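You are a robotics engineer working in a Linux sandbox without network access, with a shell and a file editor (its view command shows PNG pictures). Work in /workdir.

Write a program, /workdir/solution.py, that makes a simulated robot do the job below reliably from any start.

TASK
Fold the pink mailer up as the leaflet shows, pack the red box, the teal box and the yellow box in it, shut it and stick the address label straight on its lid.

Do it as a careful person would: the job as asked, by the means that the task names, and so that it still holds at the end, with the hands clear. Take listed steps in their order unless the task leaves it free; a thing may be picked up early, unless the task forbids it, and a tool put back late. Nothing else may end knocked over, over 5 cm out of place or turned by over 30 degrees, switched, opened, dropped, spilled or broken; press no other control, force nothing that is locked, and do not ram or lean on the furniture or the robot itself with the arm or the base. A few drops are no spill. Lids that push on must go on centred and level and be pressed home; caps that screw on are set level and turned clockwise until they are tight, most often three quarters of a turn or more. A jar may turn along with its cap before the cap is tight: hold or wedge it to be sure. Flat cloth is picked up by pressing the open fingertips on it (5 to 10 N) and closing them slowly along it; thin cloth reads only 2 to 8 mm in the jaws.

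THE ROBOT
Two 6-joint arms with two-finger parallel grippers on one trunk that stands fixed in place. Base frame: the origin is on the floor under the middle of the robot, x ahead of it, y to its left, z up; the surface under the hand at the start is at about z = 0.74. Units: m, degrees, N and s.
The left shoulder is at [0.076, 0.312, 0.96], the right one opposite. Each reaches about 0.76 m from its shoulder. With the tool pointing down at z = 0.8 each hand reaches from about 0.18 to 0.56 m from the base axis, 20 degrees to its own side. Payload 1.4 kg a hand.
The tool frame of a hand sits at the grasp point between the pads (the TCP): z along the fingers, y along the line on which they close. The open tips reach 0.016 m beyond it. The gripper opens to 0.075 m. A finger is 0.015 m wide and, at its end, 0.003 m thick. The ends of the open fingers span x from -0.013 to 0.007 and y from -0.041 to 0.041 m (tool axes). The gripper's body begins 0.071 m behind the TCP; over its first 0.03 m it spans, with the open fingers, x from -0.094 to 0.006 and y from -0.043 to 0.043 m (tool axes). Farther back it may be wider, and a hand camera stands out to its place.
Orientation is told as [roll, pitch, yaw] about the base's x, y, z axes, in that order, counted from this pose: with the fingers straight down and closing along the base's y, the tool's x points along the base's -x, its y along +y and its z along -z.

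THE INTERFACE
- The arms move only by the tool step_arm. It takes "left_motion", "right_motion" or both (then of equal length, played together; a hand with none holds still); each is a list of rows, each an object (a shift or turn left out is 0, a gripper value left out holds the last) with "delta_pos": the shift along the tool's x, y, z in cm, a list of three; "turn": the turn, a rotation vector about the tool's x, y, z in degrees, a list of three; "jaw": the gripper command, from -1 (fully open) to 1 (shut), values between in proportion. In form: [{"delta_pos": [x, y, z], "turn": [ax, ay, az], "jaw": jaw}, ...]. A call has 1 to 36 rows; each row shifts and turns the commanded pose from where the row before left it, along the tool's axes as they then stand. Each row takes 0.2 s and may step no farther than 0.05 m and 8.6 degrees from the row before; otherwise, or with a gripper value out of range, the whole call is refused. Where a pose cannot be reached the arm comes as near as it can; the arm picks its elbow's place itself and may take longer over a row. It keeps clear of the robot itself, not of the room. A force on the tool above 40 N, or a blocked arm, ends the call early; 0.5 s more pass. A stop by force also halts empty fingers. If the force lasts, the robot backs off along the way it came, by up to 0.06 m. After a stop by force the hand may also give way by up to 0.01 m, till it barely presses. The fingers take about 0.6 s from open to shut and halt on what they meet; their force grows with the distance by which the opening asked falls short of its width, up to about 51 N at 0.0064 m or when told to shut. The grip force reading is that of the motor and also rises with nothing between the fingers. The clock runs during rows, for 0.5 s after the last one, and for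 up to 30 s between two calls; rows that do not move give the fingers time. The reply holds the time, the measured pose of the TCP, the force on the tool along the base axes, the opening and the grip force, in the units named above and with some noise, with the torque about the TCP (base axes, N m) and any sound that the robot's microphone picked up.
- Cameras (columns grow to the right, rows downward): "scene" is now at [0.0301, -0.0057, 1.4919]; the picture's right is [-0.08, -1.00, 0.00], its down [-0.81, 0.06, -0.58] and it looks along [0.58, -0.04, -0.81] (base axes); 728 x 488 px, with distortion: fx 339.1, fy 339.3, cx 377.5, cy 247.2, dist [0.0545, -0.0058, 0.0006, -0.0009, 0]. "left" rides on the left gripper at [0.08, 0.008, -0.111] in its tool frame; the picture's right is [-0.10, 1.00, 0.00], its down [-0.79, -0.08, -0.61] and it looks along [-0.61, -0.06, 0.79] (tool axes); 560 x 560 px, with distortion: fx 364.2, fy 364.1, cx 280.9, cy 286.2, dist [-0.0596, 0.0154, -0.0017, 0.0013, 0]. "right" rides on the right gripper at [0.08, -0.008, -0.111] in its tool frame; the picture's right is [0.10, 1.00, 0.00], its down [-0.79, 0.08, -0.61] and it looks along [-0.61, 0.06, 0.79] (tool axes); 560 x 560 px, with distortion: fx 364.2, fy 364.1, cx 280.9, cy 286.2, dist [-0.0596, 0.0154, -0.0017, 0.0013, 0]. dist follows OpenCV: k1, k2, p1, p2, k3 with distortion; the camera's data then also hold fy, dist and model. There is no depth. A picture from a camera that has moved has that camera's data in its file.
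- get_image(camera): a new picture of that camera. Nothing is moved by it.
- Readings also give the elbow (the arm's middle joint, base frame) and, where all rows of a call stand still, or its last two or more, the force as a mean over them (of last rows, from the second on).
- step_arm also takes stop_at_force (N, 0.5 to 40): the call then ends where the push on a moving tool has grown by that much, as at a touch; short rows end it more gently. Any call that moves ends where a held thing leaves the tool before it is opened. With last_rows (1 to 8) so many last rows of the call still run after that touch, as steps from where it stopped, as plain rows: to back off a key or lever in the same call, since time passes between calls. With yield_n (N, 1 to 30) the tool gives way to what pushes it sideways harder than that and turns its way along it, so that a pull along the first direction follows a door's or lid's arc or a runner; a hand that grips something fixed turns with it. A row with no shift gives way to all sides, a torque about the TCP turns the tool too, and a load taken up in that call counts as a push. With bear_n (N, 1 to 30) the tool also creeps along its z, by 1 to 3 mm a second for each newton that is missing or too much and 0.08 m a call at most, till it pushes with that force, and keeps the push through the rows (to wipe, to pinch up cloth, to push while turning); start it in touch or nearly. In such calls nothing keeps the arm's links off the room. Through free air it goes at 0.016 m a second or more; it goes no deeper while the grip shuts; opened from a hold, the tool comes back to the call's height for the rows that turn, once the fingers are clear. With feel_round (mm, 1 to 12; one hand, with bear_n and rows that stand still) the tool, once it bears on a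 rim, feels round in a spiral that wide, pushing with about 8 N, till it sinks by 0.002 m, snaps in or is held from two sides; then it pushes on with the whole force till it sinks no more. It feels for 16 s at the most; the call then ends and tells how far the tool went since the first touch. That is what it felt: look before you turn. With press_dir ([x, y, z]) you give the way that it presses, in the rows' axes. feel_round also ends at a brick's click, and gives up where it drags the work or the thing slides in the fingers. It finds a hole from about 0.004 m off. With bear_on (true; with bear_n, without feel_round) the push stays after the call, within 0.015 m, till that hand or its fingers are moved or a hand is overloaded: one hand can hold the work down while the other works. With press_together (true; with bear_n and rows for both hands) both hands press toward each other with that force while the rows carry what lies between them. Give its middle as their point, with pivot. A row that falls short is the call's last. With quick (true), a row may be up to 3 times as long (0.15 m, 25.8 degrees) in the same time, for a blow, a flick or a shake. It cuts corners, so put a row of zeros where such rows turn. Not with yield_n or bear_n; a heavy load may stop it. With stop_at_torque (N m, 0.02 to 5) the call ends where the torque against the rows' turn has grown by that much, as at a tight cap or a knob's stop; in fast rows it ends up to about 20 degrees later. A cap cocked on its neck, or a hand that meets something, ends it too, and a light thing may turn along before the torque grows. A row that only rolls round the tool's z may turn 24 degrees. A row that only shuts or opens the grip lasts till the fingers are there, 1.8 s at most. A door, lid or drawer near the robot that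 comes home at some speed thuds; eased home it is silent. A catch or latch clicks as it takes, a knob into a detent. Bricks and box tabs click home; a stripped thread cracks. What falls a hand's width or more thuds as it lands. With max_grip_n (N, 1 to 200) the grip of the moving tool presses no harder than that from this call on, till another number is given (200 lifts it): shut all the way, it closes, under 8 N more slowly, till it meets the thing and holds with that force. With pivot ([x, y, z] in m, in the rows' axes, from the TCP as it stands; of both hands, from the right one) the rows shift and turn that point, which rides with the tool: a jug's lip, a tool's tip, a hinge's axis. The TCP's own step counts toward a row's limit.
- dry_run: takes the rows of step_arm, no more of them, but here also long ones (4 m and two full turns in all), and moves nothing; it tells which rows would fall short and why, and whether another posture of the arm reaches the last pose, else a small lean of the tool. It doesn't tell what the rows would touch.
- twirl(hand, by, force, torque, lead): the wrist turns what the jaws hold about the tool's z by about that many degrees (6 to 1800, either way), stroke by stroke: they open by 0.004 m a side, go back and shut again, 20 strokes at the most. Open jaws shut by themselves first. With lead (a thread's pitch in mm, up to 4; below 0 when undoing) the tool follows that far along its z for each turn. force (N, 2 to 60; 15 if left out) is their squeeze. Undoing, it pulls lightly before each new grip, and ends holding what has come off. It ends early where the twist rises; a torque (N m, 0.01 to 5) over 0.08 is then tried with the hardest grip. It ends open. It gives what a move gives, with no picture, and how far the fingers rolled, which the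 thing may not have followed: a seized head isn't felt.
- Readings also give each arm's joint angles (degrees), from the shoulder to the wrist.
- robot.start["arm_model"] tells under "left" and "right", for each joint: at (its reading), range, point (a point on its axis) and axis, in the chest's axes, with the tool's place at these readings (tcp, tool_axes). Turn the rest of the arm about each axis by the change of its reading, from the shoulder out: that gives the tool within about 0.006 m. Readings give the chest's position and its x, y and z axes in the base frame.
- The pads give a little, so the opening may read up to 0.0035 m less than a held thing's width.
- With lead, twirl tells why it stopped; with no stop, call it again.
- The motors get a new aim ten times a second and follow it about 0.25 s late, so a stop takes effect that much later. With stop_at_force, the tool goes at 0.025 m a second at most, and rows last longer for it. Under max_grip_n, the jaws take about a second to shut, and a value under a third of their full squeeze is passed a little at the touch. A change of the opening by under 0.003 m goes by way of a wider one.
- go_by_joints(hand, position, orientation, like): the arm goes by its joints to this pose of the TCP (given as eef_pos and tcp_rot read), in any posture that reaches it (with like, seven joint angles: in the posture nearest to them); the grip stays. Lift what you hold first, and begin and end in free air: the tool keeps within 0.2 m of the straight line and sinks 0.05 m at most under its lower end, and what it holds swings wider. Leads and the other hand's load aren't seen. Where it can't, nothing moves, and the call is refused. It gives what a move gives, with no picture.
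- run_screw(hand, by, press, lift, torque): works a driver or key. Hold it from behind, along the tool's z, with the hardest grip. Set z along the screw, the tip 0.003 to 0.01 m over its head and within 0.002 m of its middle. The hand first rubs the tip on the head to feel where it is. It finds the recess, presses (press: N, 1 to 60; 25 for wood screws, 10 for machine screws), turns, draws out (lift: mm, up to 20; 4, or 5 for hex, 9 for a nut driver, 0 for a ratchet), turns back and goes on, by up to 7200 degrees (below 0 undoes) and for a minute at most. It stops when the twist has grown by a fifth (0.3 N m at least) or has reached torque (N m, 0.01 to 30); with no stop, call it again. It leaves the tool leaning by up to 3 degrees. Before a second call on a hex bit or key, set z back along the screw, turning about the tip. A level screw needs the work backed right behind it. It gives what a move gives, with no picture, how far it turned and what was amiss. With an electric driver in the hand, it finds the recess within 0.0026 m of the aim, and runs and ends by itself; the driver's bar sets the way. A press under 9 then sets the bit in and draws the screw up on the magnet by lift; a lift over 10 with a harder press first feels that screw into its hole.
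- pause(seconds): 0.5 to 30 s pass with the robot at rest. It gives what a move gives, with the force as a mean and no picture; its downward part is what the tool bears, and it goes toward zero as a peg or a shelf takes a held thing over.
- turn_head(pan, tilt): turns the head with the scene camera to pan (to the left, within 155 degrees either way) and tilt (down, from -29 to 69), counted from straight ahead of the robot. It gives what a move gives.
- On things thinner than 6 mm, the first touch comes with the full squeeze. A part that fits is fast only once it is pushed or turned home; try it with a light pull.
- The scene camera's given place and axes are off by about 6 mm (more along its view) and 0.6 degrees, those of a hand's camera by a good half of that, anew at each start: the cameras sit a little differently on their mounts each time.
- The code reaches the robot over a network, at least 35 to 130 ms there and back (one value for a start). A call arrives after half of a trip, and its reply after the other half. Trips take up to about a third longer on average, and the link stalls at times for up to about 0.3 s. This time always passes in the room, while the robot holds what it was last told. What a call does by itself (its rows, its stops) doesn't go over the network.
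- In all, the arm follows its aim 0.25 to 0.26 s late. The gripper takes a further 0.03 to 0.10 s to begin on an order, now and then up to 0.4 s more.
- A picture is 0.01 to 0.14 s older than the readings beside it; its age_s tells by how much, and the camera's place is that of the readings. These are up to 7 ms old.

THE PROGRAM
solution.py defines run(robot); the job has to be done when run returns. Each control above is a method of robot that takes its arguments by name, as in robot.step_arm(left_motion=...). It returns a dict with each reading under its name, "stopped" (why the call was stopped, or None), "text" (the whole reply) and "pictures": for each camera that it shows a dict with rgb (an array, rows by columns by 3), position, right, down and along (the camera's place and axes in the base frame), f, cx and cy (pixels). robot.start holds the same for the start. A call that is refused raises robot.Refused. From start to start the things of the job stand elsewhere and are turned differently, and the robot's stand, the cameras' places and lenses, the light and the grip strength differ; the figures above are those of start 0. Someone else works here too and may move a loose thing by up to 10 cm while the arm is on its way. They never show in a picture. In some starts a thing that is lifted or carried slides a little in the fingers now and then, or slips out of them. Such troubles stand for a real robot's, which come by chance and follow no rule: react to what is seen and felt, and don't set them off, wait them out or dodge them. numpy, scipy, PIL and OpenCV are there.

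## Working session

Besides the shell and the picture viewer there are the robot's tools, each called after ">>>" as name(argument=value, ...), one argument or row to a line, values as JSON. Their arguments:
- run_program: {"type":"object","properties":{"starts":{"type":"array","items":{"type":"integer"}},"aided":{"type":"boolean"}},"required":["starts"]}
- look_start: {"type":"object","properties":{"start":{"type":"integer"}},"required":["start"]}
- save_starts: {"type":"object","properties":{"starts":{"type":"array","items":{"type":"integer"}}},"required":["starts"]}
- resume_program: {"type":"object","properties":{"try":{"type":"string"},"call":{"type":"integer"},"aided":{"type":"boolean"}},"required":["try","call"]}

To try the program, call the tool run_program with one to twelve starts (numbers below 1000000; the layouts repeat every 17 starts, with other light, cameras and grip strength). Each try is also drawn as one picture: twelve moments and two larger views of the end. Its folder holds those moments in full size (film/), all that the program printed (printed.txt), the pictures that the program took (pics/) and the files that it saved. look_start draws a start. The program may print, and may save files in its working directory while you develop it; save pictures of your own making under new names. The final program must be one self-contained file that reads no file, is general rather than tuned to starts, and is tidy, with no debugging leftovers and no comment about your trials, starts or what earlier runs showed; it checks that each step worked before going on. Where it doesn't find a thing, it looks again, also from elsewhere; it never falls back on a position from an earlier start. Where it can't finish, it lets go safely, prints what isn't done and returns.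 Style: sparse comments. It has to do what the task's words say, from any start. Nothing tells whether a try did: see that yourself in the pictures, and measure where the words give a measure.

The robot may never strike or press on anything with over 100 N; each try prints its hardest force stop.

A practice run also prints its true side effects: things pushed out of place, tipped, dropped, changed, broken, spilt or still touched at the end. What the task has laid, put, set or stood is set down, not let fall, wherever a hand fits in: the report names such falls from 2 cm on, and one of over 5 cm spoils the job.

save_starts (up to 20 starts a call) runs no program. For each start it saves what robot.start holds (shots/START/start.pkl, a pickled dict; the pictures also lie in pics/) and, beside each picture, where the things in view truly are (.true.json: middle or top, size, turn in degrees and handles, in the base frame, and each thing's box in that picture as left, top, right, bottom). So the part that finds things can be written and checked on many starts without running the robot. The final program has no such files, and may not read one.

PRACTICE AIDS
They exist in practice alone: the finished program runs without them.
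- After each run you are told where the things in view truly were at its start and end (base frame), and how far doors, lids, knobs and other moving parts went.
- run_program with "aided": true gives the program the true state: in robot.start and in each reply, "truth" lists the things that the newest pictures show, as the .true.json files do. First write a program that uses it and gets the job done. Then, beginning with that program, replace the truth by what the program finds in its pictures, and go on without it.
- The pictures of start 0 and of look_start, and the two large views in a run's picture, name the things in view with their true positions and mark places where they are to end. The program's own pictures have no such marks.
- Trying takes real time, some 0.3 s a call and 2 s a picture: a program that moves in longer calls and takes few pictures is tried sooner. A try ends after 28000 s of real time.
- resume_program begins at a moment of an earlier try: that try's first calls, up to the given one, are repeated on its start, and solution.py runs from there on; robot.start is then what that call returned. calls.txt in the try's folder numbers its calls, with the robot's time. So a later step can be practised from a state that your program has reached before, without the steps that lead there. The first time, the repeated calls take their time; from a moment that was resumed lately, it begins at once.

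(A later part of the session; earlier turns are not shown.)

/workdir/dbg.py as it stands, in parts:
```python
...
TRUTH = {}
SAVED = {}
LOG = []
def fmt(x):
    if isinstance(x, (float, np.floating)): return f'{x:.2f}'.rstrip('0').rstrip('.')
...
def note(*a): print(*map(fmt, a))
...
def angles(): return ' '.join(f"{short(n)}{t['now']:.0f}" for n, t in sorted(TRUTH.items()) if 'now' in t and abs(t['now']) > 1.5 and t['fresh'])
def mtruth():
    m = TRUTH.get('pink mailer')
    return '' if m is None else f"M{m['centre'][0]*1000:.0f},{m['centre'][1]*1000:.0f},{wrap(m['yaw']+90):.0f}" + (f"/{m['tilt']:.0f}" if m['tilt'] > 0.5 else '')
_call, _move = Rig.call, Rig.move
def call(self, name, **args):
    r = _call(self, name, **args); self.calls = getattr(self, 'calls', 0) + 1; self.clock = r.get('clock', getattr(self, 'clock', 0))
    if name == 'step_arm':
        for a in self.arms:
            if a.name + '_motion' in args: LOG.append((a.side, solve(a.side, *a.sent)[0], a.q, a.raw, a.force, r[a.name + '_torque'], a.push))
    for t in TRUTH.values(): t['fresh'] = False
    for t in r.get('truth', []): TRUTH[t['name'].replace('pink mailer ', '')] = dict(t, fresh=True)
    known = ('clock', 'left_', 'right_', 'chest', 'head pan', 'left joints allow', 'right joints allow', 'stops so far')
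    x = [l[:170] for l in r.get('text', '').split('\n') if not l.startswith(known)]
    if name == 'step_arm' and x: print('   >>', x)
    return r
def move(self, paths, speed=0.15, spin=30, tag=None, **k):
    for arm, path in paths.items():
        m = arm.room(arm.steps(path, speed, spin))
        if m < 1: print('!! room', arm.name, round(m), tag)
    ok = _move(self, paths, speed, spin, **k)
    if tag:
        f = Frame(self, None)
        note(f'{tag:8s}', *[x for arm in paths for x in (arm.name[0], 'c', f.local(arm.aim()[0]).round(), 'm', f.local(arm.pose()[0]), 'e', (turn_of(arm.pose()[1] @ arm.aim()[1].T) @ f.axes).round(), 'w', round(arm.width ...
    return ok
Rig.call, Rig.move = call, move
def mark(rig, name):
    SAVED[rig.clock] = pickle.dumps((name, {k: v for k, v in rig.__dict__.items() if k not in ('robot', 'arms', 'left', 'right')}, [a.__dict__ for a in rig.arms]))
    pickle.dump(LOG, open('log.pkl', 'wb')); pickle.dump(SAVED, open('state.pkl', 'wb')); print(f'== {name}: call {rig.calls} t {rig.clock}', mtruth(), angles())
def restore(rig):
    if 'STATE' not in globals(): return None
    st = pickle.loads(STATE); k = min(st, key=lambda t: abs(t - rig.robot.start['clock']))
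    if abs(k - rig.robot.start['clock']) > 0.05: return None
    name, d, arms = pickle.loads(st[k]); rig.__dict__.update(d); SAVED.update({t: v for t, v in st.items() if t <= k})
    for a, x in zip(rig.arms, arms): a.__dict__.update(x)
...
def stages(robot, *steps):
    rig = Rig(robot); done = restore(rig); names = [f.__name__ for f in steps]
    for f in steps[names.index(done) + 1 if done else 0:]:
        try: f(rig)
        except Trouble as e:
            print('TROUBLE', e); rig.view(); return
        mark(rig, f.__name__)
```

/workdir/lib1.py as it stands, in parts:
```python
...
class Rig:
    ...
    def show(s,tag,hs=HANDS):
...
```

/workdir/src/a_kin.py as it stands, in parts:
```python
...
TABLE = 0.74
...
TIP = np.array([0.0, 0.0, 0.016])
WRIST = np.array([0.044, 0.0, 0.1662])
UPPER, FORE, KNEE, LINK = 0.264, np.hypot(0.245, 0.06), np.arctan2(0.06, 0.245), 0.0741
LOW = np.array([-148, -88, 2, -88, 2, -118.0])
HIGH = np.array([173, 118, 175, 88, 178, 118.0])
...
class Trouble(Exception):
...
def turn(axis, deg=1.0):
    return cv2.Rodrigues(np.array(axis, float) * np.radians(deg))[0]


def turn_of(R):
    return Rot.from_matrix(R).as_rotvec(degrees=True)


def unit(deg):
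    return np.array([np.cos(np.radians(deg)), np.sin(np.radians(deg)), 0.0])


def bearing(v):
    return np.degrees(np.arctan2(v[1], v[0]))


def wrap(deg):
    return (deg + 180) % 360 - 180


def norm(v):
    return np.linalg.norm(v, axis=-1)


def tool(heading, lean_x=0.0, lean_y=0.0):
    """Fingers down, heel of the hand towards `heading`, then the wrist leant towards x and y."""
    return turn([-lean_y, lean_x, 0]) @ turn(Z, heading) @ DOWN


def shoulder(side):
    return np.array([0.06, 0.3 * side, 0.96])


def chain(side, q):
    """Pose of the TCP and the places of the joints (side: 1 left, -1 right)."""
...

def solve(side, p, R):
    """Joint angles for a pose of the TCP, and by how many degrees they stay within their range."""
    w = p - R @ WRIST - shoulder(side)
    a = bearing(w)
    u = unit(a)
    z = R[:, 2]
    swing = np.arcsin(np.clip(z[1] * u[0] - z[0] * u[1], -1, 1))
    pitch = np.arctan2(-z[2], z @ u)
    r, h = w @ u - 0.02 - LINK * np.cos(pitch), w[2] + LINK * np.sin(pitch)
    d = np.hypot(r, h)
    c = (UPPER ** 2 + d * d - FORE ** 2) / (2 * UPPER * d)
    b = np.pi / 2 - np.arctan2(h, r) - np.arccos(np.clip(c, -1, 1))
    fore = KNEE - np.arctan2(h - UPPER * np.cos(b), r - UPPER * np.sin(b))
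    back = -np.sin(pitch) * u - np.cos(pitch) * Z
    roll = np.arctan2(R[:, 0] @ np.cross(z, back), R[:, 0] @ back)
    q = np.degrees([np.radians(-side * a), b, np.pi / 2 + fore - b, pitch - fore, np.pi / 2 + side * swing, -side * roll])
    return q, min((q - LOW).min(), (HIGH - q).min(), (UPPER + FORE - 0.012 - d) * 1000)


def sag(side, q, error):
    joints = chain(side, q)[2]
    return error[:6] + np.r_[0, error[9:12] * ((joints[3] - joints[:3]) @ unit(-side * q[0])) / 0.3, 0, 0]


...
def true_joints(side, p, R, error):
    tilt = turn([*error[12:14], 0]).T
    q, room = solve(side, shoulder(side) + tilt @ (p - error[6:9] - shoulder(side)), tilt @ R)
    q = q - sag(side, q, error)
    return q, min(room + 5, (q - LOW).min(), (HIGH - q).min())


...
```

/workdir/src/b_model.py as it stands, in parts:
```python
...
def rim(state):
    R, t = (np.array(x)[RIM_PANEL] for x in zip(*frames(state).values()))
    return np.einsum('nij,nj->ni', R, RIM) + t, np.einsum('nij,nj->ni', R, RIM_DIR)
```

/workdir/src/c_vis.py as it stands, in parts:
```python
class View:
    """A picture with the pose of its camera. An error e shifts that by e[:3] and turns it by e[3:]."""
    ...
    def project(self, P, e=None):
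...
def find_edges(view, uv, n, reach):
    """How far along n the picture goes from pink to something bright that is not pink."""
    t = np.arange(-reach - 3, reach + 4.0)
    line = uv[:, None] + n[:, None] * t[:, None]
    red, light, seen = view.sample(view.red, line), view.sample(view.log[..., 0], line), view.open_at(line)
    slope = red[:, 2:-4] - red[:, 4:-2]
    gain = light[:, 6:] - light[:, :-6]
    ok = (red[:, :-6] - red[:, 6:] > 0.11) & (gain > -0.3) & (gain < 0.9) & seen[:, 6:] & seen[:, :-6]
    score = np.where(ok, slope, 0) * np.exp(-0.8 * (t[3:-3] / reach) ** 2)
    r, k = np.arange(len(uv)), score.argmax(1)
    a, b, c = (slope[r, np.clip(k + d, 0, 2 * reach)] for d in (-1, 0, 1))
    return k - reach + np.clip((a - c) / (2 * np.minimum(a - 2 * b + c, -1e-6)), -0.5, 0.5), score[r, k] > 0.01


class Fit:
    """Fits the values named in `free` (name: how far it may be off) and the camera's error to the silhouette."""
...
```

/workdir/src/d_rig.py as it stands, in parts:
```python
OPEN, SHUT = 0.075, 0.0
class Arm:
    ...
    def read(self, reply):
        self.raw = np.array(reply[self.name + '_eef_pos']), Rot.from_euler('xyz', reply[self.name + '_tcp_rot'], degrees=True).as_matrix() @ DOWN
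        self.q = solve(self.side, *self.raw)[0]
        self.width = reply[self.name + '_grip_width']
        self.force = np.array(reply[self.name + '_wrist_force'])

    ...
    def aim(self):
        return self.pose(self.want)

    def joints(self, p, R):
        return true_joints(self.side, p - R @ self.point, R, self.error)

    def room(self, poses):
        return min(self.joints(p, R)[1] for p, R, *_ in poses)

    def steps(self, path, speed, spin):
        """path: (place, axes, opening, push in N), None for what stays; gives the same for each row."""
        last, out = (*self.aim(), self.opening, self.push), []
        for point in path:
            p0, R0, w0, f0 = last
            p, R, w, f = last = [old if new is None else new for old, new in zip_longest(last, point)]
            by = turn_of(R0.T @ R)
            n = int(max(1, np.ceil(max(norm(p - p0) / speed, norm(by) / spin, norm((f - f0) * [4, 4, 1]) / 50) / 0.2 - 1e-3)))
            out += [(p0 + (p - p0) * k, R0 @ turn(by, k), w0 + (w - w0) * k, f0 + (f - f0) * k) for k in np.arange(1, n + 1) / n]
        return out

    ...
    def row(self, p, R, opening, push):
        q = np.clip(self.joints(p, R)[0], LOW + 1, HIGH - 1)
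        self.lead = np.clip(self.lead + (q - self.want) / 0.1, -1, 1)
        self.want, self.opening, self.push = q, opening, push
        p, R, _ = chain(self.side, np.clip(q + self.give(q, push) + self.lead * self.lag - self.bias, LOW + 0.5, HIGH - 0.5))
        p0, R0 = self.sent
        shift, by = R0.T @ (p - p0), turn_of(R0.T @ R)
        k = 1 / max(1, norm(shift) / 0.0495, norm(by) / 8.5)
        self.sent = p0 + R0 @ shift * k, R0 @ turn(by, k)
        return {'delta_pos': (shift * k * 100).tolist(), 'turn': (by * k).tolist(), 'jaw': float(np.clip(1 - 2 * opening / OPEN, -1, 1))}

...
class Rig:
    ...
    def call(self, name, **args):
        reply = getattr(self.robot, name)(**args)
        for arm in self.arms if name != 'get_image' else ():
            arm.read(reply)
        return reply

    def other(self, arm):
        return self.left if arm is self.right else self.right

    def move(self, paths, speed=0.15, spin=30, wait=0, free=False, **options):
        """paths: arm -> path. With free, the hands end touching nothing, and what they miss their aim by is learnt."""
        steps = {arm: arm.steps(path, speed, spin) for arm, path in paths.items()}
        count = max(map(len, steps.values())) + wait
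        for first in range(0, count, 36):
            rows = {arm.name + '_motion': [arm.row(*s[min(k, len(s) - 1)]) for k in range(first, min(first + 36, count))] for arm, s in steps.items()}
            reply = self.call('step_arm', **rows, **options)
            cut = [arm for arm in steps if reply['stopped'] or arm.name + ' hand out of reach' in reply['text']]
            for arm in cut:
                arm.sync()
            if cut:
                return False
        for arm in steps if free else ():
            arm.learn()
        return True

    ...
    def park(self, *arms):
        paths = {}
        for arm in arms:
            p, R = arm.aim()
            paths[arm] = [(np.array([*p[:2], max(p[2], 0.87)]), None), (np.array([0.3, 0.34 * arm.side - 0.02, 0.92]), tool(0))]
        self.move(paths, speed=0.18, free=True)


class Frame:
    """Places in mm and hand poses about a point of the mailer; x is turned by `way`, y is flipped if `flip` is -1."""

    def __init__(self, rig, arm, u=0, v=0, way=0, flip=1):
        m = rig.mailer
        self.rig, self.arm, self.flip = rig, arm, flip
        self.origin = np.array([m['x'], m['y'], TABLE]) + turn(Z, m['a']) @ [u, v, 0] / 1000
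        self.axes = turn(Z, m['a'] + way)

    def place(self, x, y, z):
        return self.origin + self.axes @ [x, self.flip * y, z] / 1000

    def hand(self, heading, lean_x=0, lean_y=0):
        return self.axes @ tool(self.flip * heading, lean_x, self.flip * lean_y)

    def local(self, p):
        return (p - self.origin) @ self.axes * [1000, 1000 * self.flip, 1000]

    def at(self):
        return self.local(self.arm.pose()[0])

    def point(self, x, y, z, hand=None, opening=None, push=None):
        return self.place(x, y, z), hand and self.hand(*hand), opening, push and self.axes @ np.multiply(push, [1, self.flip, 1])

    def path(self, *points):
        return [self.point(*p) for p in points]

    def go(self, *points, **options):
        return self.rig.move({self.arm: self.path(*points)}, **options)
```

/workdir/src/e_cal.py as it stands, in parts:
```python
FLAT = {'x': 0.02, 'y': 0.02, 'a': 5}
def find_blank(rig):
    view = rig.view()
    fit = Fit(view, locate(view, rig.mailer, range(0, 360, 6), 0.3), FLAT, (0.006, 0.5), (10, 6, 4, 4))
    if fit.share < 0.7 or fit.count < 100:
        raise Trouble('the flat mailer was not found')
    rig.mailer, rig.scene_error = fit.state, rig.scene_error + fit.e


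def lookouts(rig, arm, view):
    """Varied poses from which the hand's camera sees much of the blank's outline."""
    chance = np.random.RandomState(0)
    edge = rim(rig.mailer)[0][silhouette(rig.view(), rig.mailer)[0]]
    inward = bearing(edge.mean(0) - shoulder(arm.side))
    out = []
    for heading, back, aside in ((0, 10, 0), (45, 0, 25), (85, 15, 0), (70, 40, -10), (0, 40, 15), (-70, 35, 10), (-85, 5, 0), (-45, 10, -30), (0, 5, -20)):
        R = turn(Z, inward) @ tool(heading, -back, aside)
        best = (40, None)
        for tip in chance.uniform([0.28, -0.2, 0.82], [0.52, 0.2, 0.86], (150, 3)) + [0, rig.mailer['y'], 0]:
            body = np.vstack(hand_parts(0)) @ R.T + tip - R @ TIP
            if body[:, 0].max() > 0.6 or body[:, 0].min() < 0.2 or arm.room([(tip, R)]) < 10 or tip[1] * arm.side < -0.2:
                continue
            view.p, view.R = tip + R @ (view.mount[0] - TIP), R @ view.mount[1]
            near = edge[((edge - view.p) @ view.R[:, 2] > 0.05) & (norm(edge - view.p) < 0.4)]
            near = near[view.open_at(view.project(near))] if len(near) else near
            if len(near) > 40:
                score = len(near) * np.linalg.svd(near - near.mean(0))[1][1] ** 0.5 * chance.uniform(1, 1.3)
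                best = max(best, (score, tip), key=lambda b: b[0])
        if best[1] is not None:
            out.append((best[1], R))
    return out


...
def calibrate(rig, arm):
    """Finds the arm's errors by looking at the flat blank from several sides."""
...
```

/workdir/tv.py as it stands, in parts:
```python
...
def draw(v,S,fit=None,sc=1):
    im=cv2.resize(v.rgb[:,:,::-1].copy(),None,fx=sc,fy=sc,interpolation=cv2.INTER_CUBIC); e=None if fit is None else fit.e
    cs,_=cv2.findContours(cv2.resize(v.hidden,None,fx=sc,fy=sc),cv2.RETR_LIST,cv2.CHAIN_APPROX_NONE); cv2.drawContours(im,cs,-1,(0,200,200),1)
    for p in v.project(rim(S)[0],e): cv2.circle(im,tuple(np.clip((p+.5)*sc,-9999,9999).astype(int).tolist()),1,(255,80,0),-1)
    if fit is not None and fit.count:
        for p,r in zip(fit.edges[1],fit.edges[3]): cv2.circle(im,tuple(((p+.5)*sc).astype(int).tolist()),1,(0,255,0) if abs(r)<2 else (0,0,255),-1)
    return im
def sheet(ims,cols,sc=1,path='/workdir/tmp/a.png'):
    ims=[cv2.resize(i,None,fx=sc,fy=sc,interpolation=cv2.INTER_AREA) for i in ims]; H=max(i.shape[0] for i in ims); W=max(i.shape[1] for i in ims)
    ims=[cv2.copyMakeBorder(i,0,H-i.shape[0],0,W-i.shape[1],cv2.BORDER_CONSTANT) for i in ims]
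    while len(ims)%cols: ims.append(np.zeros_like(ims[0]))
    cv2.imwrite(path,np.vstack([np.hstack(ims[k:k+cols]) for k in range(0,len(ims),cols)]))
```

View /workdir/tmp/a.png

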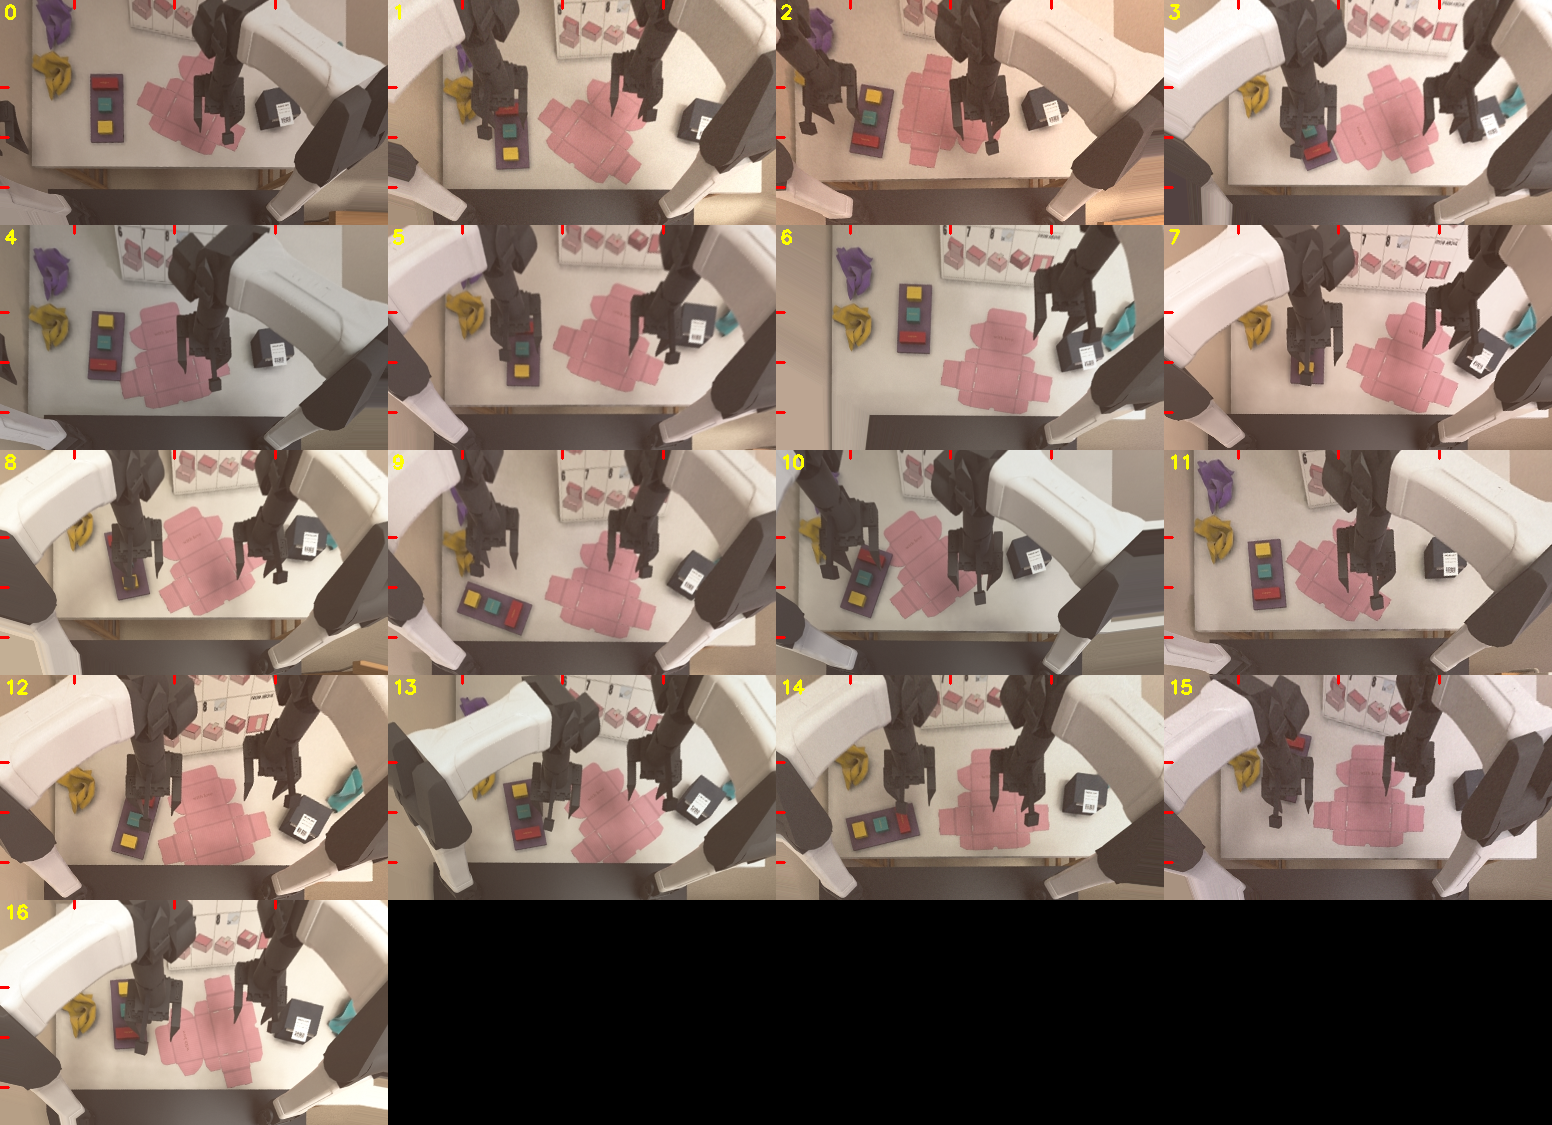

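```bash
cd /workdir && python3 - <<'E'
s=open('src/a_kin.py').read()
a=s.index("def unit("); b=s.index("def wrap(")
s=s[:a]+'''def unit(deg):
    a = np.radians(deg)
    return np.stack([np.cos(a), np.sin(a), 0 * a], -1)


def bearing(v):
    return np.degrees(np.arctan2(v[..., 1], v[..., 0]))


def dot(a, b):
    return (a * b).sum(-1)


'''+s[b:]
a=s.index("def solve("); b=s.index("def sag(")
s=s[:a]+'''def solve(side, p, R):
    """Joint angles for poses of the TCP, and the mm by which the arm could stretch farther."""
    w = p - R @ WRIST - shoulder(side)
    a = bearing(w)
    u = unit(a)
    x, z = R[..., 0], R[..., 2]
    swing = np.arcsin(np.clip(dot(z, unit(a + 90)), -1, 1))
    pitch = np.arctan2(-z[..., 2], dot(z, u))
    r, h = dot(w, u) - 0.02 - LINK * np.cos(pitch), w[..., 2] + LINK * np.sin(pitch)
    d = np.hypot(r, h)
    b = np.pi / 2 - np.arctan2(h, r) - np.arccos(np.clip((UPPER ** 2 + d * d - FORE ** 2) / (2 * UPPER * d), -1, 1))
    fore = KNEE - np.arctan2(h - UPPER * np.cos(b), r - UPPER * np.sin(b))
    back = -np.sin(pitch)[..., None] * u - np.cos(pitch)[..., None] * Z
    roll = np.arctan2(dot(x, np.cross(z, back)), dot(x, back))
    q = np.stack([np.radians(-side * a), b, np.pi / 2 + fore - b, pitch - fore, np.pi / 2 + side * swing, -side * roll], -1)
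    return np.degrees(q), (UPPER + FORE - 0.012 - d) * 1000


'''+s[b:]
s=s.replace("    q, room = solve(side, shoulder(side) + tilt @ (p - error[6:9] - shoulder(side)), tilt @ R)\n    q = q - sag(side, q, error)\n    return q, min(room + 5, (q - LOW).min(), (HIGH - q).min())",
"    q = solve(side, shoulder(side) + tilt @ (p - error[6:9] - shoulder(side)), tilt @ R)[0]\n    return q - sag(side, q, error)")
open('src/a_kin.py','w').write(s)

s=open('src/d_rig.py').read()
a=s.index("    def joints(self, p, R)"); b=s.index("    def steps(self")
s=s[:a]+'''    def room(self, tip, R):
        """Degrees (or mm of stretch) by which the arm stays within its range at these poses of its tip."""
        q, stretch = solve(self.side, tip - R @ TIP - self.error[6:9], R)
        q = q - self.error[:6]
        return np.minimum(np.minimum(q - LOW, HIGH - q).min(-1), stretch + 5)

'''+s[b:]
s=s.replace("q = np.clip(self.joints(p, R)[0], LOW + 1, HIGH - 1)","q = np.clip(true_joints(self.side, p - R @ self.point, R, self.error), LOW + 1, HIGH - 1)")
s=s.replace("def move(self, paths, speed=0.15, spin=30, wait=0, free=False, **options):","def move(self, paths, speed=0.15, spin=30, wait=0, free=False, point=TIP, **options):")
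s=s.replace("        steps = {arm: arm.steps(path","        for arm in paths:\n            arm.point = point\n        steps = {arm: arm.steps(path")
a=s.index("class Frame:")
s=s[:a]+'''class Frame:
    """One hand at a point of the mailer. Places are in mm; x is turned by `way`, y is mirrored if `flip` is -1."""

    def __init__(self, rig, arm, u=0, v=0, way=0, flip=1):
        self.rig, self.arm, self.flip = rig, arm, flip
        self.at, self.way = np.array([u, v, 0]) / 1000, turn(Z, way)
        self.mirror = np.array([1, flip, 1])

    def pose(self, m=None):
        m = m or self.rig.mailer
        Q = turn(Z, m['a'])
        return np.array([m['x'], m['y'], TABLE]) + Q @ self.at, Q @ self.way

    def path(self, points, m=None):
        """points: (x, y, z[, (heading, lean_x, lean_y)[, opening[, push]]]), None for what stays."""
        origin, axes = self.pose(m)
        out = []
        for x, y, z, hand, opening, push in ((*p, None, None, None)[:6] for p in points):
            R = hand and axes @ tool(self.flip * hand[0], hand[1], self.flip * hand[2])
            out.append((origin + axes @ (self.mirror * [x, y, z]) / 1000, R, opening, push and axes @ (self.mirror * push)))
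        return out

    def local(self, p):
        origin, axes = self.pose()
        return (p - origin) @ axes * self.mirror * 1000

    def tip(self):
        return self.local(self.arm.pose()[0])

    def go(self, *points, **options):
        return self.rig.move({self.arm: self.path(points)}, **options)
'''
open('src/d_rig.py','w').write(s)
s=open('src/e_cal.py').read()
s=s.replace("arm.room([(tip, R)]) < 10","arm.room(tip, R) < 10")
open('src/e_cal.py','w').write(s)

s=open('src/c_vis.py').read()
s=s.replace("    ok = (red[:, :-6] - red[:, 6:] > 0.11) &","    least = np.where(light[:, 6:] > np.log(250), 0.06, 0.11)\n    ok = (red[:, :-6] - red[:, 6:] > least) &")
s=s.replace("score[r, k] > 0.01","score[r, k] > 0.006")
open('src/c_vis.py','w').write(s)

s=open('dbg.py').read()
a=s.index("def move(self"); b=s.index("def mark(")
s=s[:a]+'''def move(self, paths, speed=0.15, spin=30, tag=None, **k):
    for arm, path in paths.items():
        arm.point = k.get('point', TIP)
        m = min(arm.room(p + R @ (TIP - arm.point), R) for p, R, *_ in arm.steps(path, speed, spin))
        if m < 1: print('!! room', arm.name, round(m), tag)
    ok = _move(self, paths, speed, spin, **k)
    if tag:
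        f = Frame(self, None); A = f.pose()[1]
        note(f'{tag:8s}', *[x for arm in paths for x in (arm.name[0], 'c', f.local(arm.aim()[0]).round(), 'd', (arm.pose()[0] - arm.aim()[0]) @ A * 1000, 'e', (turn_of(arm.pose()[1] @ arm.aim()[1].T) @ A).round(), 'w', round(arm.width * 1000, 1), 'F', (arm.force @ A).round())], '|', mtruth(), angles())
    return ok
_view = Rig.view
def view(self, arm=None):
    v = _view(self, arm); self.nview = getattr(self, 'nview', 0) + 1
    d = {k: x for k, x in v.__dict__.items() if k not in ('rgb', 'log', 'red', 'hidden')}
    d.update(rgb=cv2.imencode('.png', v.rgb)[1], hidden=cv2.imencode('.png', v.hidden)[1], state=dict(self.mailer), truth=dict(TRUTH), cam=arm.name if arm else 'scene', hands=[(a.pose(), a.width) for a in self.arms])
    pickle.dump(d, open(f'v{self.nview:03d}.pkl', 'wb')); return v
Rig.call, Rig.move, Rig.view = call, move, view
'''+s[b:]
s=s.replace("""    if name == 'step_arm':
        for a in self.arms:
            if a.name + '_motion' in args: LOG.append((a.side, solve(a.side, *a.sent)[0], a.q, a.raw, a.force, r[a.name + '_torque'], a.push))
""","").replace("pickle.dump(LOG, open('log.pkl', 'wb')); ","").replace("\nLOG = []","").replace("t {rig.clock}'","t {rig.clock} view {rig.nview}'")
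open('dbg.py','w').write(s)
E
cat >> tv.py <<'E'
def load(run,n):
    d=pickle.load(open(glob.glob(f'/workdir/runs/{run}*/v{n:03d}.pkl')[0],'rb')); v=View.__new__(View); v.__dict__.update(d)
    v.rgb=cv2.imdecode(d['rgb'],1); v.hidden=cv2.imdecode(d['hidden'],0); v.log=np.log(cv2.GaussianBlur(v.rgb.astype(np.float32),(0,0),0.7)+3); v.red=v.log[...,0]-v.log[...,1]; return v
TN={'front':'front wall','back':'back wall','lid':'lid','flap':'tuck flap'}
for n,w in (('L','left '),('R','right ')): TN.update({n+'front ear':w+'front ear',n+'back ear':w+'back ear',n+'outer':w+'outer wall',n+'top':w+'wall top',n+'inner':w+'inner wall',n+'wing':w+'lid wing'})
def tstate(v): return {**v.state,**{k:v.truth[t]['now'] for k,t in TN.items() if t in v.truth}}
E
cat > show.py <<'E'
exec(open('/workdir/tv.py').read())
# show.py run cols scale n...   (scene views are cropped about the mailer); n with 'o' draws the model
a=sys.argv; ims=[]
for n in a[4:]:
    v=load(a[1],int(n.rstrip('ot'))); im=draw(v,tstate(v) if n[-1]=='t' else v.state) if n[-1] in 'ot' else v.rgb[:,:,::-1].copy()
    if v.cam=='scene':
        c=v.project(np.array([v.state['x'],v.state['y'],0.8])).astype(int); x=int(np.clip(c[0]-140,0,448)); y=int(np.clip(c[1]-160,0,208)); im=cv2.resize(im[y:y+280,x:x+280],(560,560),interpolation=cv2.INTER_CUBIC)
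    cv2.putText(im,n+' '+v.cam,(4,22),0,0.8,(0,255,255),2); ims.append(im)
sheet(ims,int(a[2]),float(a[3]))
E
cat > src/f_plan.py <<'E'


HOME = {'x': 0, 'y': 0, 'a': 0}


def keys(frame, points):
    """Tips and axes along a path, in the frame of the mailer."""
    tips, axes = [], []
    for p, R, *_ in frame.path(points, HOME):
        tips.append(p)
        axes.append(axes[-1] if R is None else R)
    return np.array(tips), np.array(axes)


def margin(option, places):
    """How well the hands can follow option = [(frame, points), ...] with the mailer at each of the places (x, y, a)."""
    Q = Rot.from_euler('z', places[:, 2:], degrees=True).as_matrix()
    score, wrists = np.full(len(places), 25.0), []
    for frame, points in option:
        tips, axes = keys(frame, points)
        tips, axes = tips @ Q.transpose(0, 2, 1) + (places * [1, 1, 0])[:, None], Q[:, None] @ axes
        score = np.minimum(score, frame.arm.room(tips, axes).min(1))
        wrists.append(tips - axes @ (WRIST + TIP))
    if len(option) == 2:
        apart = wrists[0][:, :, None] - wrists[1][:, None]
        score = np.minimum(score, np.minimum(norm(apart) - 0.145, apart[..., 1] * option[0][0].arm.side).min((1, 2)) * 500)
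    return score


def place_of(state):
    return np.array([state['x'], state['y'], state['a']])


def choose(rig, options):
    scores = [margin(option, place_of(rig.mailer)[None])[0] for option in options]
    note('   choose', int(np.argmax(scores)), 'of', len(scores), max(scores))
    return options[int(np.argmax(scores))]


def reaching(arm, tip):
    """A hand that leans towards its shoulder as far as it must to get there."""
    out = tip - shoulder(arm.side)
    lean = -unit(bearing(out)) * np.interp(norm(out[:2]), [0.42, 0.5, 0.58, 0.65], [0, 18, 33, 48])
    return tool(np.clip(bearing(out), -25, 25), *lean[:2])


def slide(start, goal, shape, count=24):
    """Places from start to goal that keep the middle of the shape's bounds on a straight line."""
    t = np.linspace(0, 1, count + 1)[:, None]
    a = start[2] + wrap(goal[2] - start[2]) * t
    turned = shape @ Rot.from_euler('z', a, degrees=True).as_matrix().transpose(0, 2, 1)
    middle = (turned.max(1) + turned.min(1))[:, :2] / 2
    return np.c_[(start[:2] + middle[0]) * (1 - t) + (goal[:2] + middle[-1]) * t - middle, a]


SPOTS = np.array([(u, v, 0) for u in (-35, 0, 35) for v in (-125, -60, 0, 60, 125)]
                 + [(u, v, 0) for u in (-88, 88, 145, 200) for v in (-58, 0, 58)] + [(185, 110, 0), (185, -110, 0)]) / 1000


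def drag(rig, goal):
    """Slides the blank under two fingertips towards the goal, as far as one hold reaches."""
    path = slide(place_of(rig.mailer), goal, rim({**rig.mailer, **HOME})[0])
    P = np.array([SPOTS @ turn(Z, a).T + [x, y, TABLE] for x, y, a in path])
    R = [np.array([[reaching(arm, p) for p in row] for row in P]) for arm in rig.arms]
    far = [norm(P - shoulder(arm.side) * [1, 1, 0] - TABLE * Z) for arm in rig.arms]
    ok = [(arm.room(P, axes) > 6) & (P[..., 0] > 0.25) & (r < 0.58) for arm, axes, r in zip(rig.arms, R, far)]
    wrists = [P - axes @ (WRIST + TIP) for axes in R]
    apart, spread = wrists[0][:, :, None] - wrists[1][:, None], norm(SPOTS[:, None] - SPOTS)
    good = np.cumprod(ok[0][:, :, None] & ok[1][:, None] & (norm(apart) > 0.19) & (apart[..., 1] > 0.13) & (spread > 0.16), axis=0)
    strain = (good * (np.maximum(far[0] - 0.44, 0)[:, :, None] + np.maximum(far[1] - 0.44, 0)[:, None])).max(0)
    pair = np.unravel_index(np.argmax(good.sum(0) - 20 * strain + 5 * np.minimum(spread, 0.3)), spread.shape)
    n = good[:, pair[0], pair[1]].sum()
    note('drag', SPOTS[pair[0]] * 1000, SPOTS[pair[1]] * 1000, n)
    if n < 2:
        raise Trouble('the hands cannot slide the blank')
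    tracks = {arm: (P[:n, i], axes[:n, i]) for arm, axes, i in zip(rig.arms, R, pair)}
    rig.move({arm: [(p[0] + 0.06 * Z, axes[0], SHUT), (p[0] + 0.012 * Z,)] for arm, (p, axes) in tracks.items()}, free=True)
    rig.move({arm: [(p[0],), (None, None, None, -6 * Z)] for arm, (p, axes) in tracks.items()}, speed=0.05)
    every = int(np.clip(0.018 / max(norm(np.diff(p, axis=0)).max() for p, axes in tracks.values()), 1, n - 1))
    stops = [*range(every, n - 1, every), n - 1]
    paths = {}
    for arm, (p, axes) in tracks.items():
        way = np.gradient(p, axis=0)
        push = 3.3 * way / (norm(way)[:, None] + 1e-6) - 6 * Z
        paths[arm] = [(None, None, None, push[0] * [k, k, 1]) for k in (0.5, 1)] + [(p[k], axes[k], None, push[k]) for k in stops]
    rig.move(paths, speed=0.2, tag='dragged')
    rig.move({arm: [(None, None, None, -3 * Z), (p[-1] + 0.012 * Z, None, None, 0 * Z), (p[-1] + 0.07 * Z,)] for arm, (p, axes) in tracks.items()})
    rig.mailer.update(zip('xya', path[n - 1]))
E
cat > src/g_fold.py <<'E'


FREE = (0, 0, 0)


def look(rig, arm=None, **free):
    fit = Fit(rig.view(arm), rig.mailer, {**FLAT, **free}, (0.001, 0.2) if arm else (0.0005, 0.05))
    note('   look', rig.nview, np.array([(fit.state.get(k, 0) - rig.mailer.get(k, 0)) * (1000 if k in 'xy' else 1) for k in fit.keys]), fit.count, fit.share)
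    if fit.count > 30:
        rig.mailer = fit.state


def arc(radius, deg):
    return radius * np.cos(np.radians(deg)), 0, radius * np.sin(np.radians(deg))


def pinch_options(rig, creases, length):
    return [[(Frame(rig, arm, *crease, flip), [(length - 35, 0, 0, (90, 0, 0)), (length - 42, 0, 20, (90, -36, 0))])]
            for crease in creases for arm in rig.arms for flip in (1, -1)]


def pinch(m, name, length):
    """One fingertip bears on the card by the crease, the other grips the free edge and is rolled up with it."""
    rig, arm, x = m.rig, m.arm, length - 34.5
    m.go((x, 0, 40, (90, 1.5, 0), OPEN), free=True)
    look(rig, arm, **{name: 5})
    m.go((x, 0, 20), (x, 0, 9), speed=0.05, free=True)
    m.go((x, 0, -1), (x, 0, -1, None, None, (0, 0, -27)), speed=0.04)
    m.go((x, 0, -1, None, length / 1000 - 0.01), wait=4, max_grip_n=22, tag='squeeze')
    width = arm.width
    x = m.tip()[0] - width * 500
    m.go((x, 0, 0, (90, -36, 0), None, (0, 0, -20)), spin=40, max_grip_n=12, point=TIP - Y * m.flip * width / 2, tag='rolled')
    held = arm.width > length / 1000 - 0.004
    x, _, z = m.local(arm.aim()[0] + arm.aim()[1] @ (TIP - arm.point))
    m.go((x, 0, z, None, None, FREE), (x + 10, 0, z + 12, None, OPEN), (x + 15, 0, 60, (90, -10, 0)), max_grip_n=200, free=True, tag='left it')
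    if held:
        rig.mailer[name] = 13
    return held


def raise_edge(rig, name, creases, length):
    for attempt in range(6):
        (m, _), = choose(rig, pinch_options(rig, creases, length))
        rig.park(rig.other(m.arm))
        if pinch(m, name, length):
            return
    raise Trouble(f'the {name} panel could not be raised')


def press(m, point, force):
    x, y, _, hand = point
    m.go((x, y, 90, hand, SHUT), (x, y, 12), free=True)
    m.go((x, y, 0), (x, y, 0, None, None, (0, 0, -force)), speed=0.05, tag='press')


def release(m, point):
    x, y = point[:2]
    m.go((x, y, 0, None, None, FREE), (x, y, 90), free=True)


def front_wall(rig):
    raise_edge(rig, 'front', [(-56, v, 180) for v in (-45, 45)], 61.5)
    sweep = [(78, 0, 50, (90, 20, 0), SHUT), (78, 0, 6), (42, 0, 5), (12, 0, 30), (-24, 0, 42, (90, 15, 0)), (-49, 0, 30), (-50, 0, 18)]
    (m, _), (h, (spot,)) = choose(rig, [
        [(Frame(rig, arm, -56, v, 180, flip), sweep), (Frame(rig, rig.other(arm)), [(30, hv, 0, (heading, 22, lean))])]
        for arm in rig.arms for flip in (1, -1) for v in (-35, 35) for hv in (-40, 40) for heading in (90, -90) for lean in (-15, 0, 15)])
    m.go(sweep[0], free=True)
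    press(h, spot, 12)
    m.go(sweep[1], speed=0.08, free=True)
    for p in sweep[2:]:
        m.go(p, speed=0.08, tag='sweep')
    m.go((*sweep[-1][:3], None, None, (0, 0, -2)), tag='pressed')
    m.go((-43, 0, 45, None, None, FREE), (10, 0, 78), (50, 0, 90), tag='back')
    release(h, spot)
    rig.mailer['front'] = 83
    rig.park(*rig.arms)
    look(rig, front=10)


def back_wall(rig):
    raise_edge(rig, 'flap', [(227.3, v, 0) for v in (-30, 30)], 56.2)
    lower = TIP + Y * 0.0175
    under = [(250, 0, 50, (90, 42, 0), 0.035), (250, 0, 5), (208, 0, 4)]

    def lid(wall, slope):
        return (*np.add(arc(62, wall), arc(84, slope)), (90, 90 - slope, 0))
    up = [lid(12, 15)[:3], lid(25, 33)[:3], lid(38, 50)]
    over = [lid(w, s) for w, s in ((55, 57), (72, 68), (90, 82), (108, 100), (125, 113), (143, 125), (160, 135))]
    (m, _), (h, (spot,)) = choose(rig, [
        [(Frame(rig, arm, 56, v, 0, flip), under + up + over[:3]), (Frame(rig, rig.other(arm)), [(-5, hv, 0, (heading, -12, lean))])]
        for arm in rig.arms for flip in (1, -1) for v in (-30, 0, 30) for hv in (-40, 40) for heading in (90, -90) for lean in (-15, 0, 15)])
    lower = TIP + Y * 0.0175 * m.flip
    m.go(under[0], free=True, point=lower)
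    press(h, spot, 12)
    m.go(under[1], speed=0.08, free=True, point=lower)
    for p in under[2:] + up:
        m.go(p, speed=0.08, point=lower, tag='up')
    rig.view(m.arm)
    m.go((*up[-1], SHUT), wait=2, tag='grip')
    for p in over[:3]:
        m.go(p, speed=0.08, tag='over')
    rig.view()
    release(h, spot)
    rig.park(h.arm)
    for p in over[3:]:
        m.go((*p, None, (-0.8, 0, -2.5)), speed=0.08, tag='over')
    rig.view()
    m.go(*over[-2:2:-1], (*lid(85, 80), None, FREE), tag='return')
    m.go((*lid(85, 80), 0.03), wait=2, tag='open')
    x, _, z = lid(85, 80)[:3]
    m.go((x + 16, 0, z + 95), tag='away')
    rig.view()
E
cat > body.py <<'E'
def prepare(rig):
    rig.call('turn_head', pan=0, tilt=60); rig.park(*rig.arms); find_blank(rig)
    for arm in rig.arms: calibrate(rig, arm)
    rig.teal = TRUTH['teal box']['centre']

def place1(rig):
    goal = np.array([0.39, min(rig.teal[1] - 0.25, 0.0), -90])
    for k in range(5):
        off = place_of(rig.mailer) - goal
        if norm(off[:2]) < 0.02 and abs(wrap(off[2])) < 8: break
        drag(rig, goal); look(rig); note(place_of(rig.mailer) * [1000, 1000, 1], mtruth())

def run(robot): stages(robot, prepare, place1, front_wall, back_wall)
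E
./mk; python3 - <<'E'
exec(open('/workdir/tv.py').read())
print(tool(90)[:,1], tool(90,42)[:,1], tool(90,42)[:,2])
q=np.array([10,20,80,40,95,30.]); p,R,_=chain(-1,q); print(solve(-1,p,R), solve(-1,np.array([p,p]),np.array([R,R]))[0].shape)
E
```

```text
01:30:44
[-1.  0.  0.] [-0.7431  0.      0.6691] [-0.6691  0.     -0.7431]
(array([10., 20., 80., 40., 95., 30.]), np.float64(71.82484294591335)) (2, 6)
```

```bash
cd /workdir && sed -i 's/point=TIP - Y \* m.flip \* width/point=TIP + Y * m.flip * width/; s/lower = TIP + Y \* 0.0175 \* m.flip/lower = TIP - Y * 0.0175 * m.flip/; /^    lower = TIP + Y \* 0.0175$/d' src/g_fold.py && ./mk
```

```text
01:30:52
```

>>> run_program(
  starts=[11],
  aided=true,
)

```text
start 11: the program ran to its end; ended at 155 s after 99 calls; force stops 2, the hardest at 40 N; side effects: none; picture: runs/041_start11/film.png
truly, at the start (base frame, m): pink mailer middle [0.423, 0.003, 0.741], turned -123.0 degrees; red box middle [0.363, 0.278, 0.759], turned 95.0 degrees; pink mailer inside top [0.426, 0.001, 0.742], turned -123.0 degrees; teal box middle [0.447, 0.285, 0.76], turned 95.0 degrees; yellow box middle [0.532, 0.292, 0.759], turned 95.0 degrees; address label middle [0.436, -0.399, 0.815], turned -88.0 degrees; pink mailer right front ear middle [0.289, -0.045, 0.741], turned to -0.0 degrees (shut 90.0, open 0.0); pink mailer right wall top middle [0.337, -0.127, 0.741], turned to 0.0 degrees (shut 90.0, open 0.0); pink mailer right outer wall middle [0.356, -0.099, 0.741], turned to -0.0 degrees (shut 90.0, open 0.0); pink mailer right inner wall middle [0.319, -0.154, 0.741], turned to 0.0 degrees (shut 90.0, open 0.0); pink mailer front wall middle [0.351, 0.051, 0.741], turned to 0.0 degrees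 (shut 90.0, open 0.0); pink mailer right back ear middle [0.432, -0.139, 0.741], turned to 0.0 degrees (shut 90.0, open 0.0); pink mailer back wall middle [0.496, -0.045, 0.741], turned to -0.0 degrees (shut 90.0, open 0.0); pink mailer left front ear middle [0.414, 0.144, 0.741], turned to -0.0 degrees (shut 90.0, open 0.0); pink mailer right lid wing middle [0.51, -0.181, 0.741], turned to 0.0 degrees (shut 90.0, open 0.0); pink mailer left outer wall middle [0.49, 0.105, 0.741], turned to -0.0 degrees (shut 90.0, open 0.0)
truly, at the end (base frame, m): pink mailer middle [0.432, 0.01, 0.741], turned -165.0 degrees; red box middle [0.363, 0.278, 0.759], turned 95.0 degrees; pink mailer inside top [0.433, 0.006, 0.742], turned -165.0 degrees; teal box middle [0.447, 0.285, 0.76], turned 95.0 degrees; yellow box middle [0.532, 0.292, 0.759], turned 95.0 degrees; address label middle [0.436, -0.399, 0.815], turned -88.0 degrees; pink mailer right front ear middle [0.301, 0.063, 0.741], turned to 0.6 degrees (shut 90.0, open 0.0); pink mailer front wall middle [0.41, 0.093, 0.741], turned to 0.2 degrees (shut 90.0, open 0.0); pink mailer right outer wall middle [0.315, -0.022, 0.741], turned to 0.1 degrees (shut 90.0, open 0.0); pink mailer right wall top middle [0.282, -0.031, 0.741], turned to 0.0 degrees (shut 90.0, open 0.0); pink mailer right inner wall middle [0.251, -0.039, 0.741], turned to 0.0 degrees (shut 90.0, open 0.0); pink mailer left front ear middle [0.519, 0.122, 0.741], turned to 0.5 degrees (shut 90.0, open 0.0); pink mailer right back ear middle [0.345, -0.102, 0.741], turned to 0.2 degrees (shut 90.0, open 0.0); pink mailer back wall middle [0.455, -0.074, 0.741], turned to -0.2 degrees (shut 90.0, open 0.0); pink mailer left outer wall middle [0.55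, 0.042, 0.741], turned to 0.1 degrees (shut 90.0, open 0.0); purple gift board middle [0.447, 0.285, 0.745], turned 95.0 degrees
truly, parts that move: pink mailer right front ear turns from 90 (shut) to 0 (open) degrees: -0 at the start, -0 to 0.6 on the way, 0.6 at the end; pink mailer right wall top turns from 90 (shut) to 0 (open) degrees: 0 at the start, 0 to 0 on the way, 0 at the end; pink mailer right outer wall turns from 90 (shut) to 0 (open) degrees: -0 at the start, -0 to 0.1 on the way, 0.1 at the end; pink mailer right inner wall turns from 90 (shut) to 0 (open) degrees: 0 at the start, 0 to 0 on the way, 0 at the end; pink mailer front wall turns from 90 (shut) to 0 (open) degrees: 0 at the start, 0 to 0.4 on the way, 0.2 at the end; pink mailer right back ear turns from 90 (shut) to 0 (open) degrees: 0 at the start, 0 to 0.2 on the way, 0.2 at the end; pink mailer back wall turns from 90 (shut) to 0 (open) degrees: -0 at the start, -0.4 to -0 on the way, -0.2 at the end; pink mailer left front ear turns from 90 (shut) to 0 (open) degrees: -0 at the start, -0 to 0.5 on the way, 0.5 at the end
re: call 45 t 57.5 view 23 M423,3,-33 
drag [-88 58 0] [185 -110 0] 25
   >> ['stopped in row 19 (right hand): the force on the tool passed its limit at 40 N (the readings are from after the stop); the commanded pose is now the measured one']
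dragged  l c [-43 106 3] d [0 0 0] e [0 0 0] w 0 F [0 0 -0] r c [76 -189 -1] d [0 0 0] e [0 0 0] w 0 F [0 1 -1] | M435,8,-61 
   look 24 [-9.2 -9 6.1] 29 0.14
[390 0 -90] M435,8,-61
== place1: call 50 t 68.4 view 24 M435,8,-61 
   choose 3 of 8 21.75
   look 25 [0 0 0 0] 0 0
squeeze  r c [-83 -45 -1] d [3.1 -2.4 -4.5] e [-0 -1 0] w 53.1 F [-1 0 29] | M436,20,-61 
rolled   r c [-53 -45 -0] d [2.9 -1.6 -2.1] e [-0 -2 0] w 50.9 F [0 0 20] | M436,20,-61 
left it  r c [-92 -43 61] d [0 0 0] e [0 0 0] w 74.5 F [2 -1 -0] | M437,19,-61 
   choose 3 of 8 21.75
   look 26 [0 0 0 0] 0 0
squeeze  r c [-83 -45 -1] d [5.1 -1.1 -4.4] e [0 -1 1] w 59 F [-1 2 30] | M437,21,-63 
rolled   r c [-48 -45 -0] d [4.9 -1 -3.8] e [1 -1 0] w 50.8 F [0 0 19] | M437,19,-65 
left it  r c [-87 -42 58] d [0 0 0] e [0 0 0] w 75.1 F [1 -2 0] | M436,17,-64 
   choose 3 of 8 21.75
   look 27 [0 0 0 0] 0 0
squeeze  r c [-83 -45 -1] d [3.2 1.2 -4.1] e [1 -1 1] w 56 F [-1 -0 28] | M436,18,-67 
rolled   r c [-52 -45 -0] d [5.2 0.1 -3.7] e [1 -1 -0] w 50.8 F [0 2 19] | M436,18,-67 
left it  r c [-89 -44 60] d [0 0 0] e [0 0 0] w 75.1 F [4 -3 -1] | M435,15,-67 
   choose 3 of 8 21.75
   look 28 [0 0 0 0] 0 0
squeeze  r c [-83 -45 -1] d [4.4 -3.3 -4.6] e [-0 -1 1] w 58.1 F [-0 1 29] | M434,12,-72 
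rolled   r c [-50 -45 -0] d [5.5 -1.1 -3.3] e [0 -2 0] w 51.1 F [-0 -0 16] | M434,12,-72 
left it  r c [-89 -44 60] d [0 0 0] e [0 0 0] w 74.7 F [3 -1 0] | M434,12,-72 
   choose 3 of 8 21.75
   look 29 [0 0 0 0] 0 0
squeeze  r c [-83 -45 -1] d [1.2 -1.5 -3.7] e [0 -1 1] w 56.7 F [0 -1 26] | M433,11,-75 
rolled   r c [-53 -45 -0] d [5.1 -2.1 -3.1] e [-0 -1 0] w 50.6 F [1 0 20] | M432,11,-75 
left it  r c [-92 -44 59] d [0 0 0] e [0 0 0] w 75.1 F [2 -2 1] | M433,10,-75 
   choose 3 of 8 21.75
   look 30 [0 0 0 0] 0 0
   >> ['stopped in row 1 (right hand): the force on the tool passed its limit at 40 N (the readings are from after the stop); the commanded pose is now the measured one']
squeeze  r c [-79 -52 -0] d [0 0 0] e [0 0 0] w 63.2 F [-1 0 2] | M431,10,-75 
rolled   r c [-47 -45 -0] d [8.7 -6 -5] e [-0 -2 0] w 50.2 F [2 -1 21] | M432,10,-75 
left it  r c [-89 -42 55] d [0 0 0] e [0 0 0] w 74.9 F [4 -2 1] | M432,10,-75 
TROUBLE the front panel could not be raised
```

```bash
cd /workdir && sed -n 44,52p runs/041*/calls.txt; python3 show.py 041 3 0.8 24o 25o 30o
```

```text
44 54.5 s get_image
45 57.5 s step_arm
46 60.6 s step_arm
47 61.8 s step_arm
48 66.3 s step_arm
49 68.4 s step_arm
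50 68.5 s get_image
51 71.2 s step_arm
52 73.8 s step_arm
```

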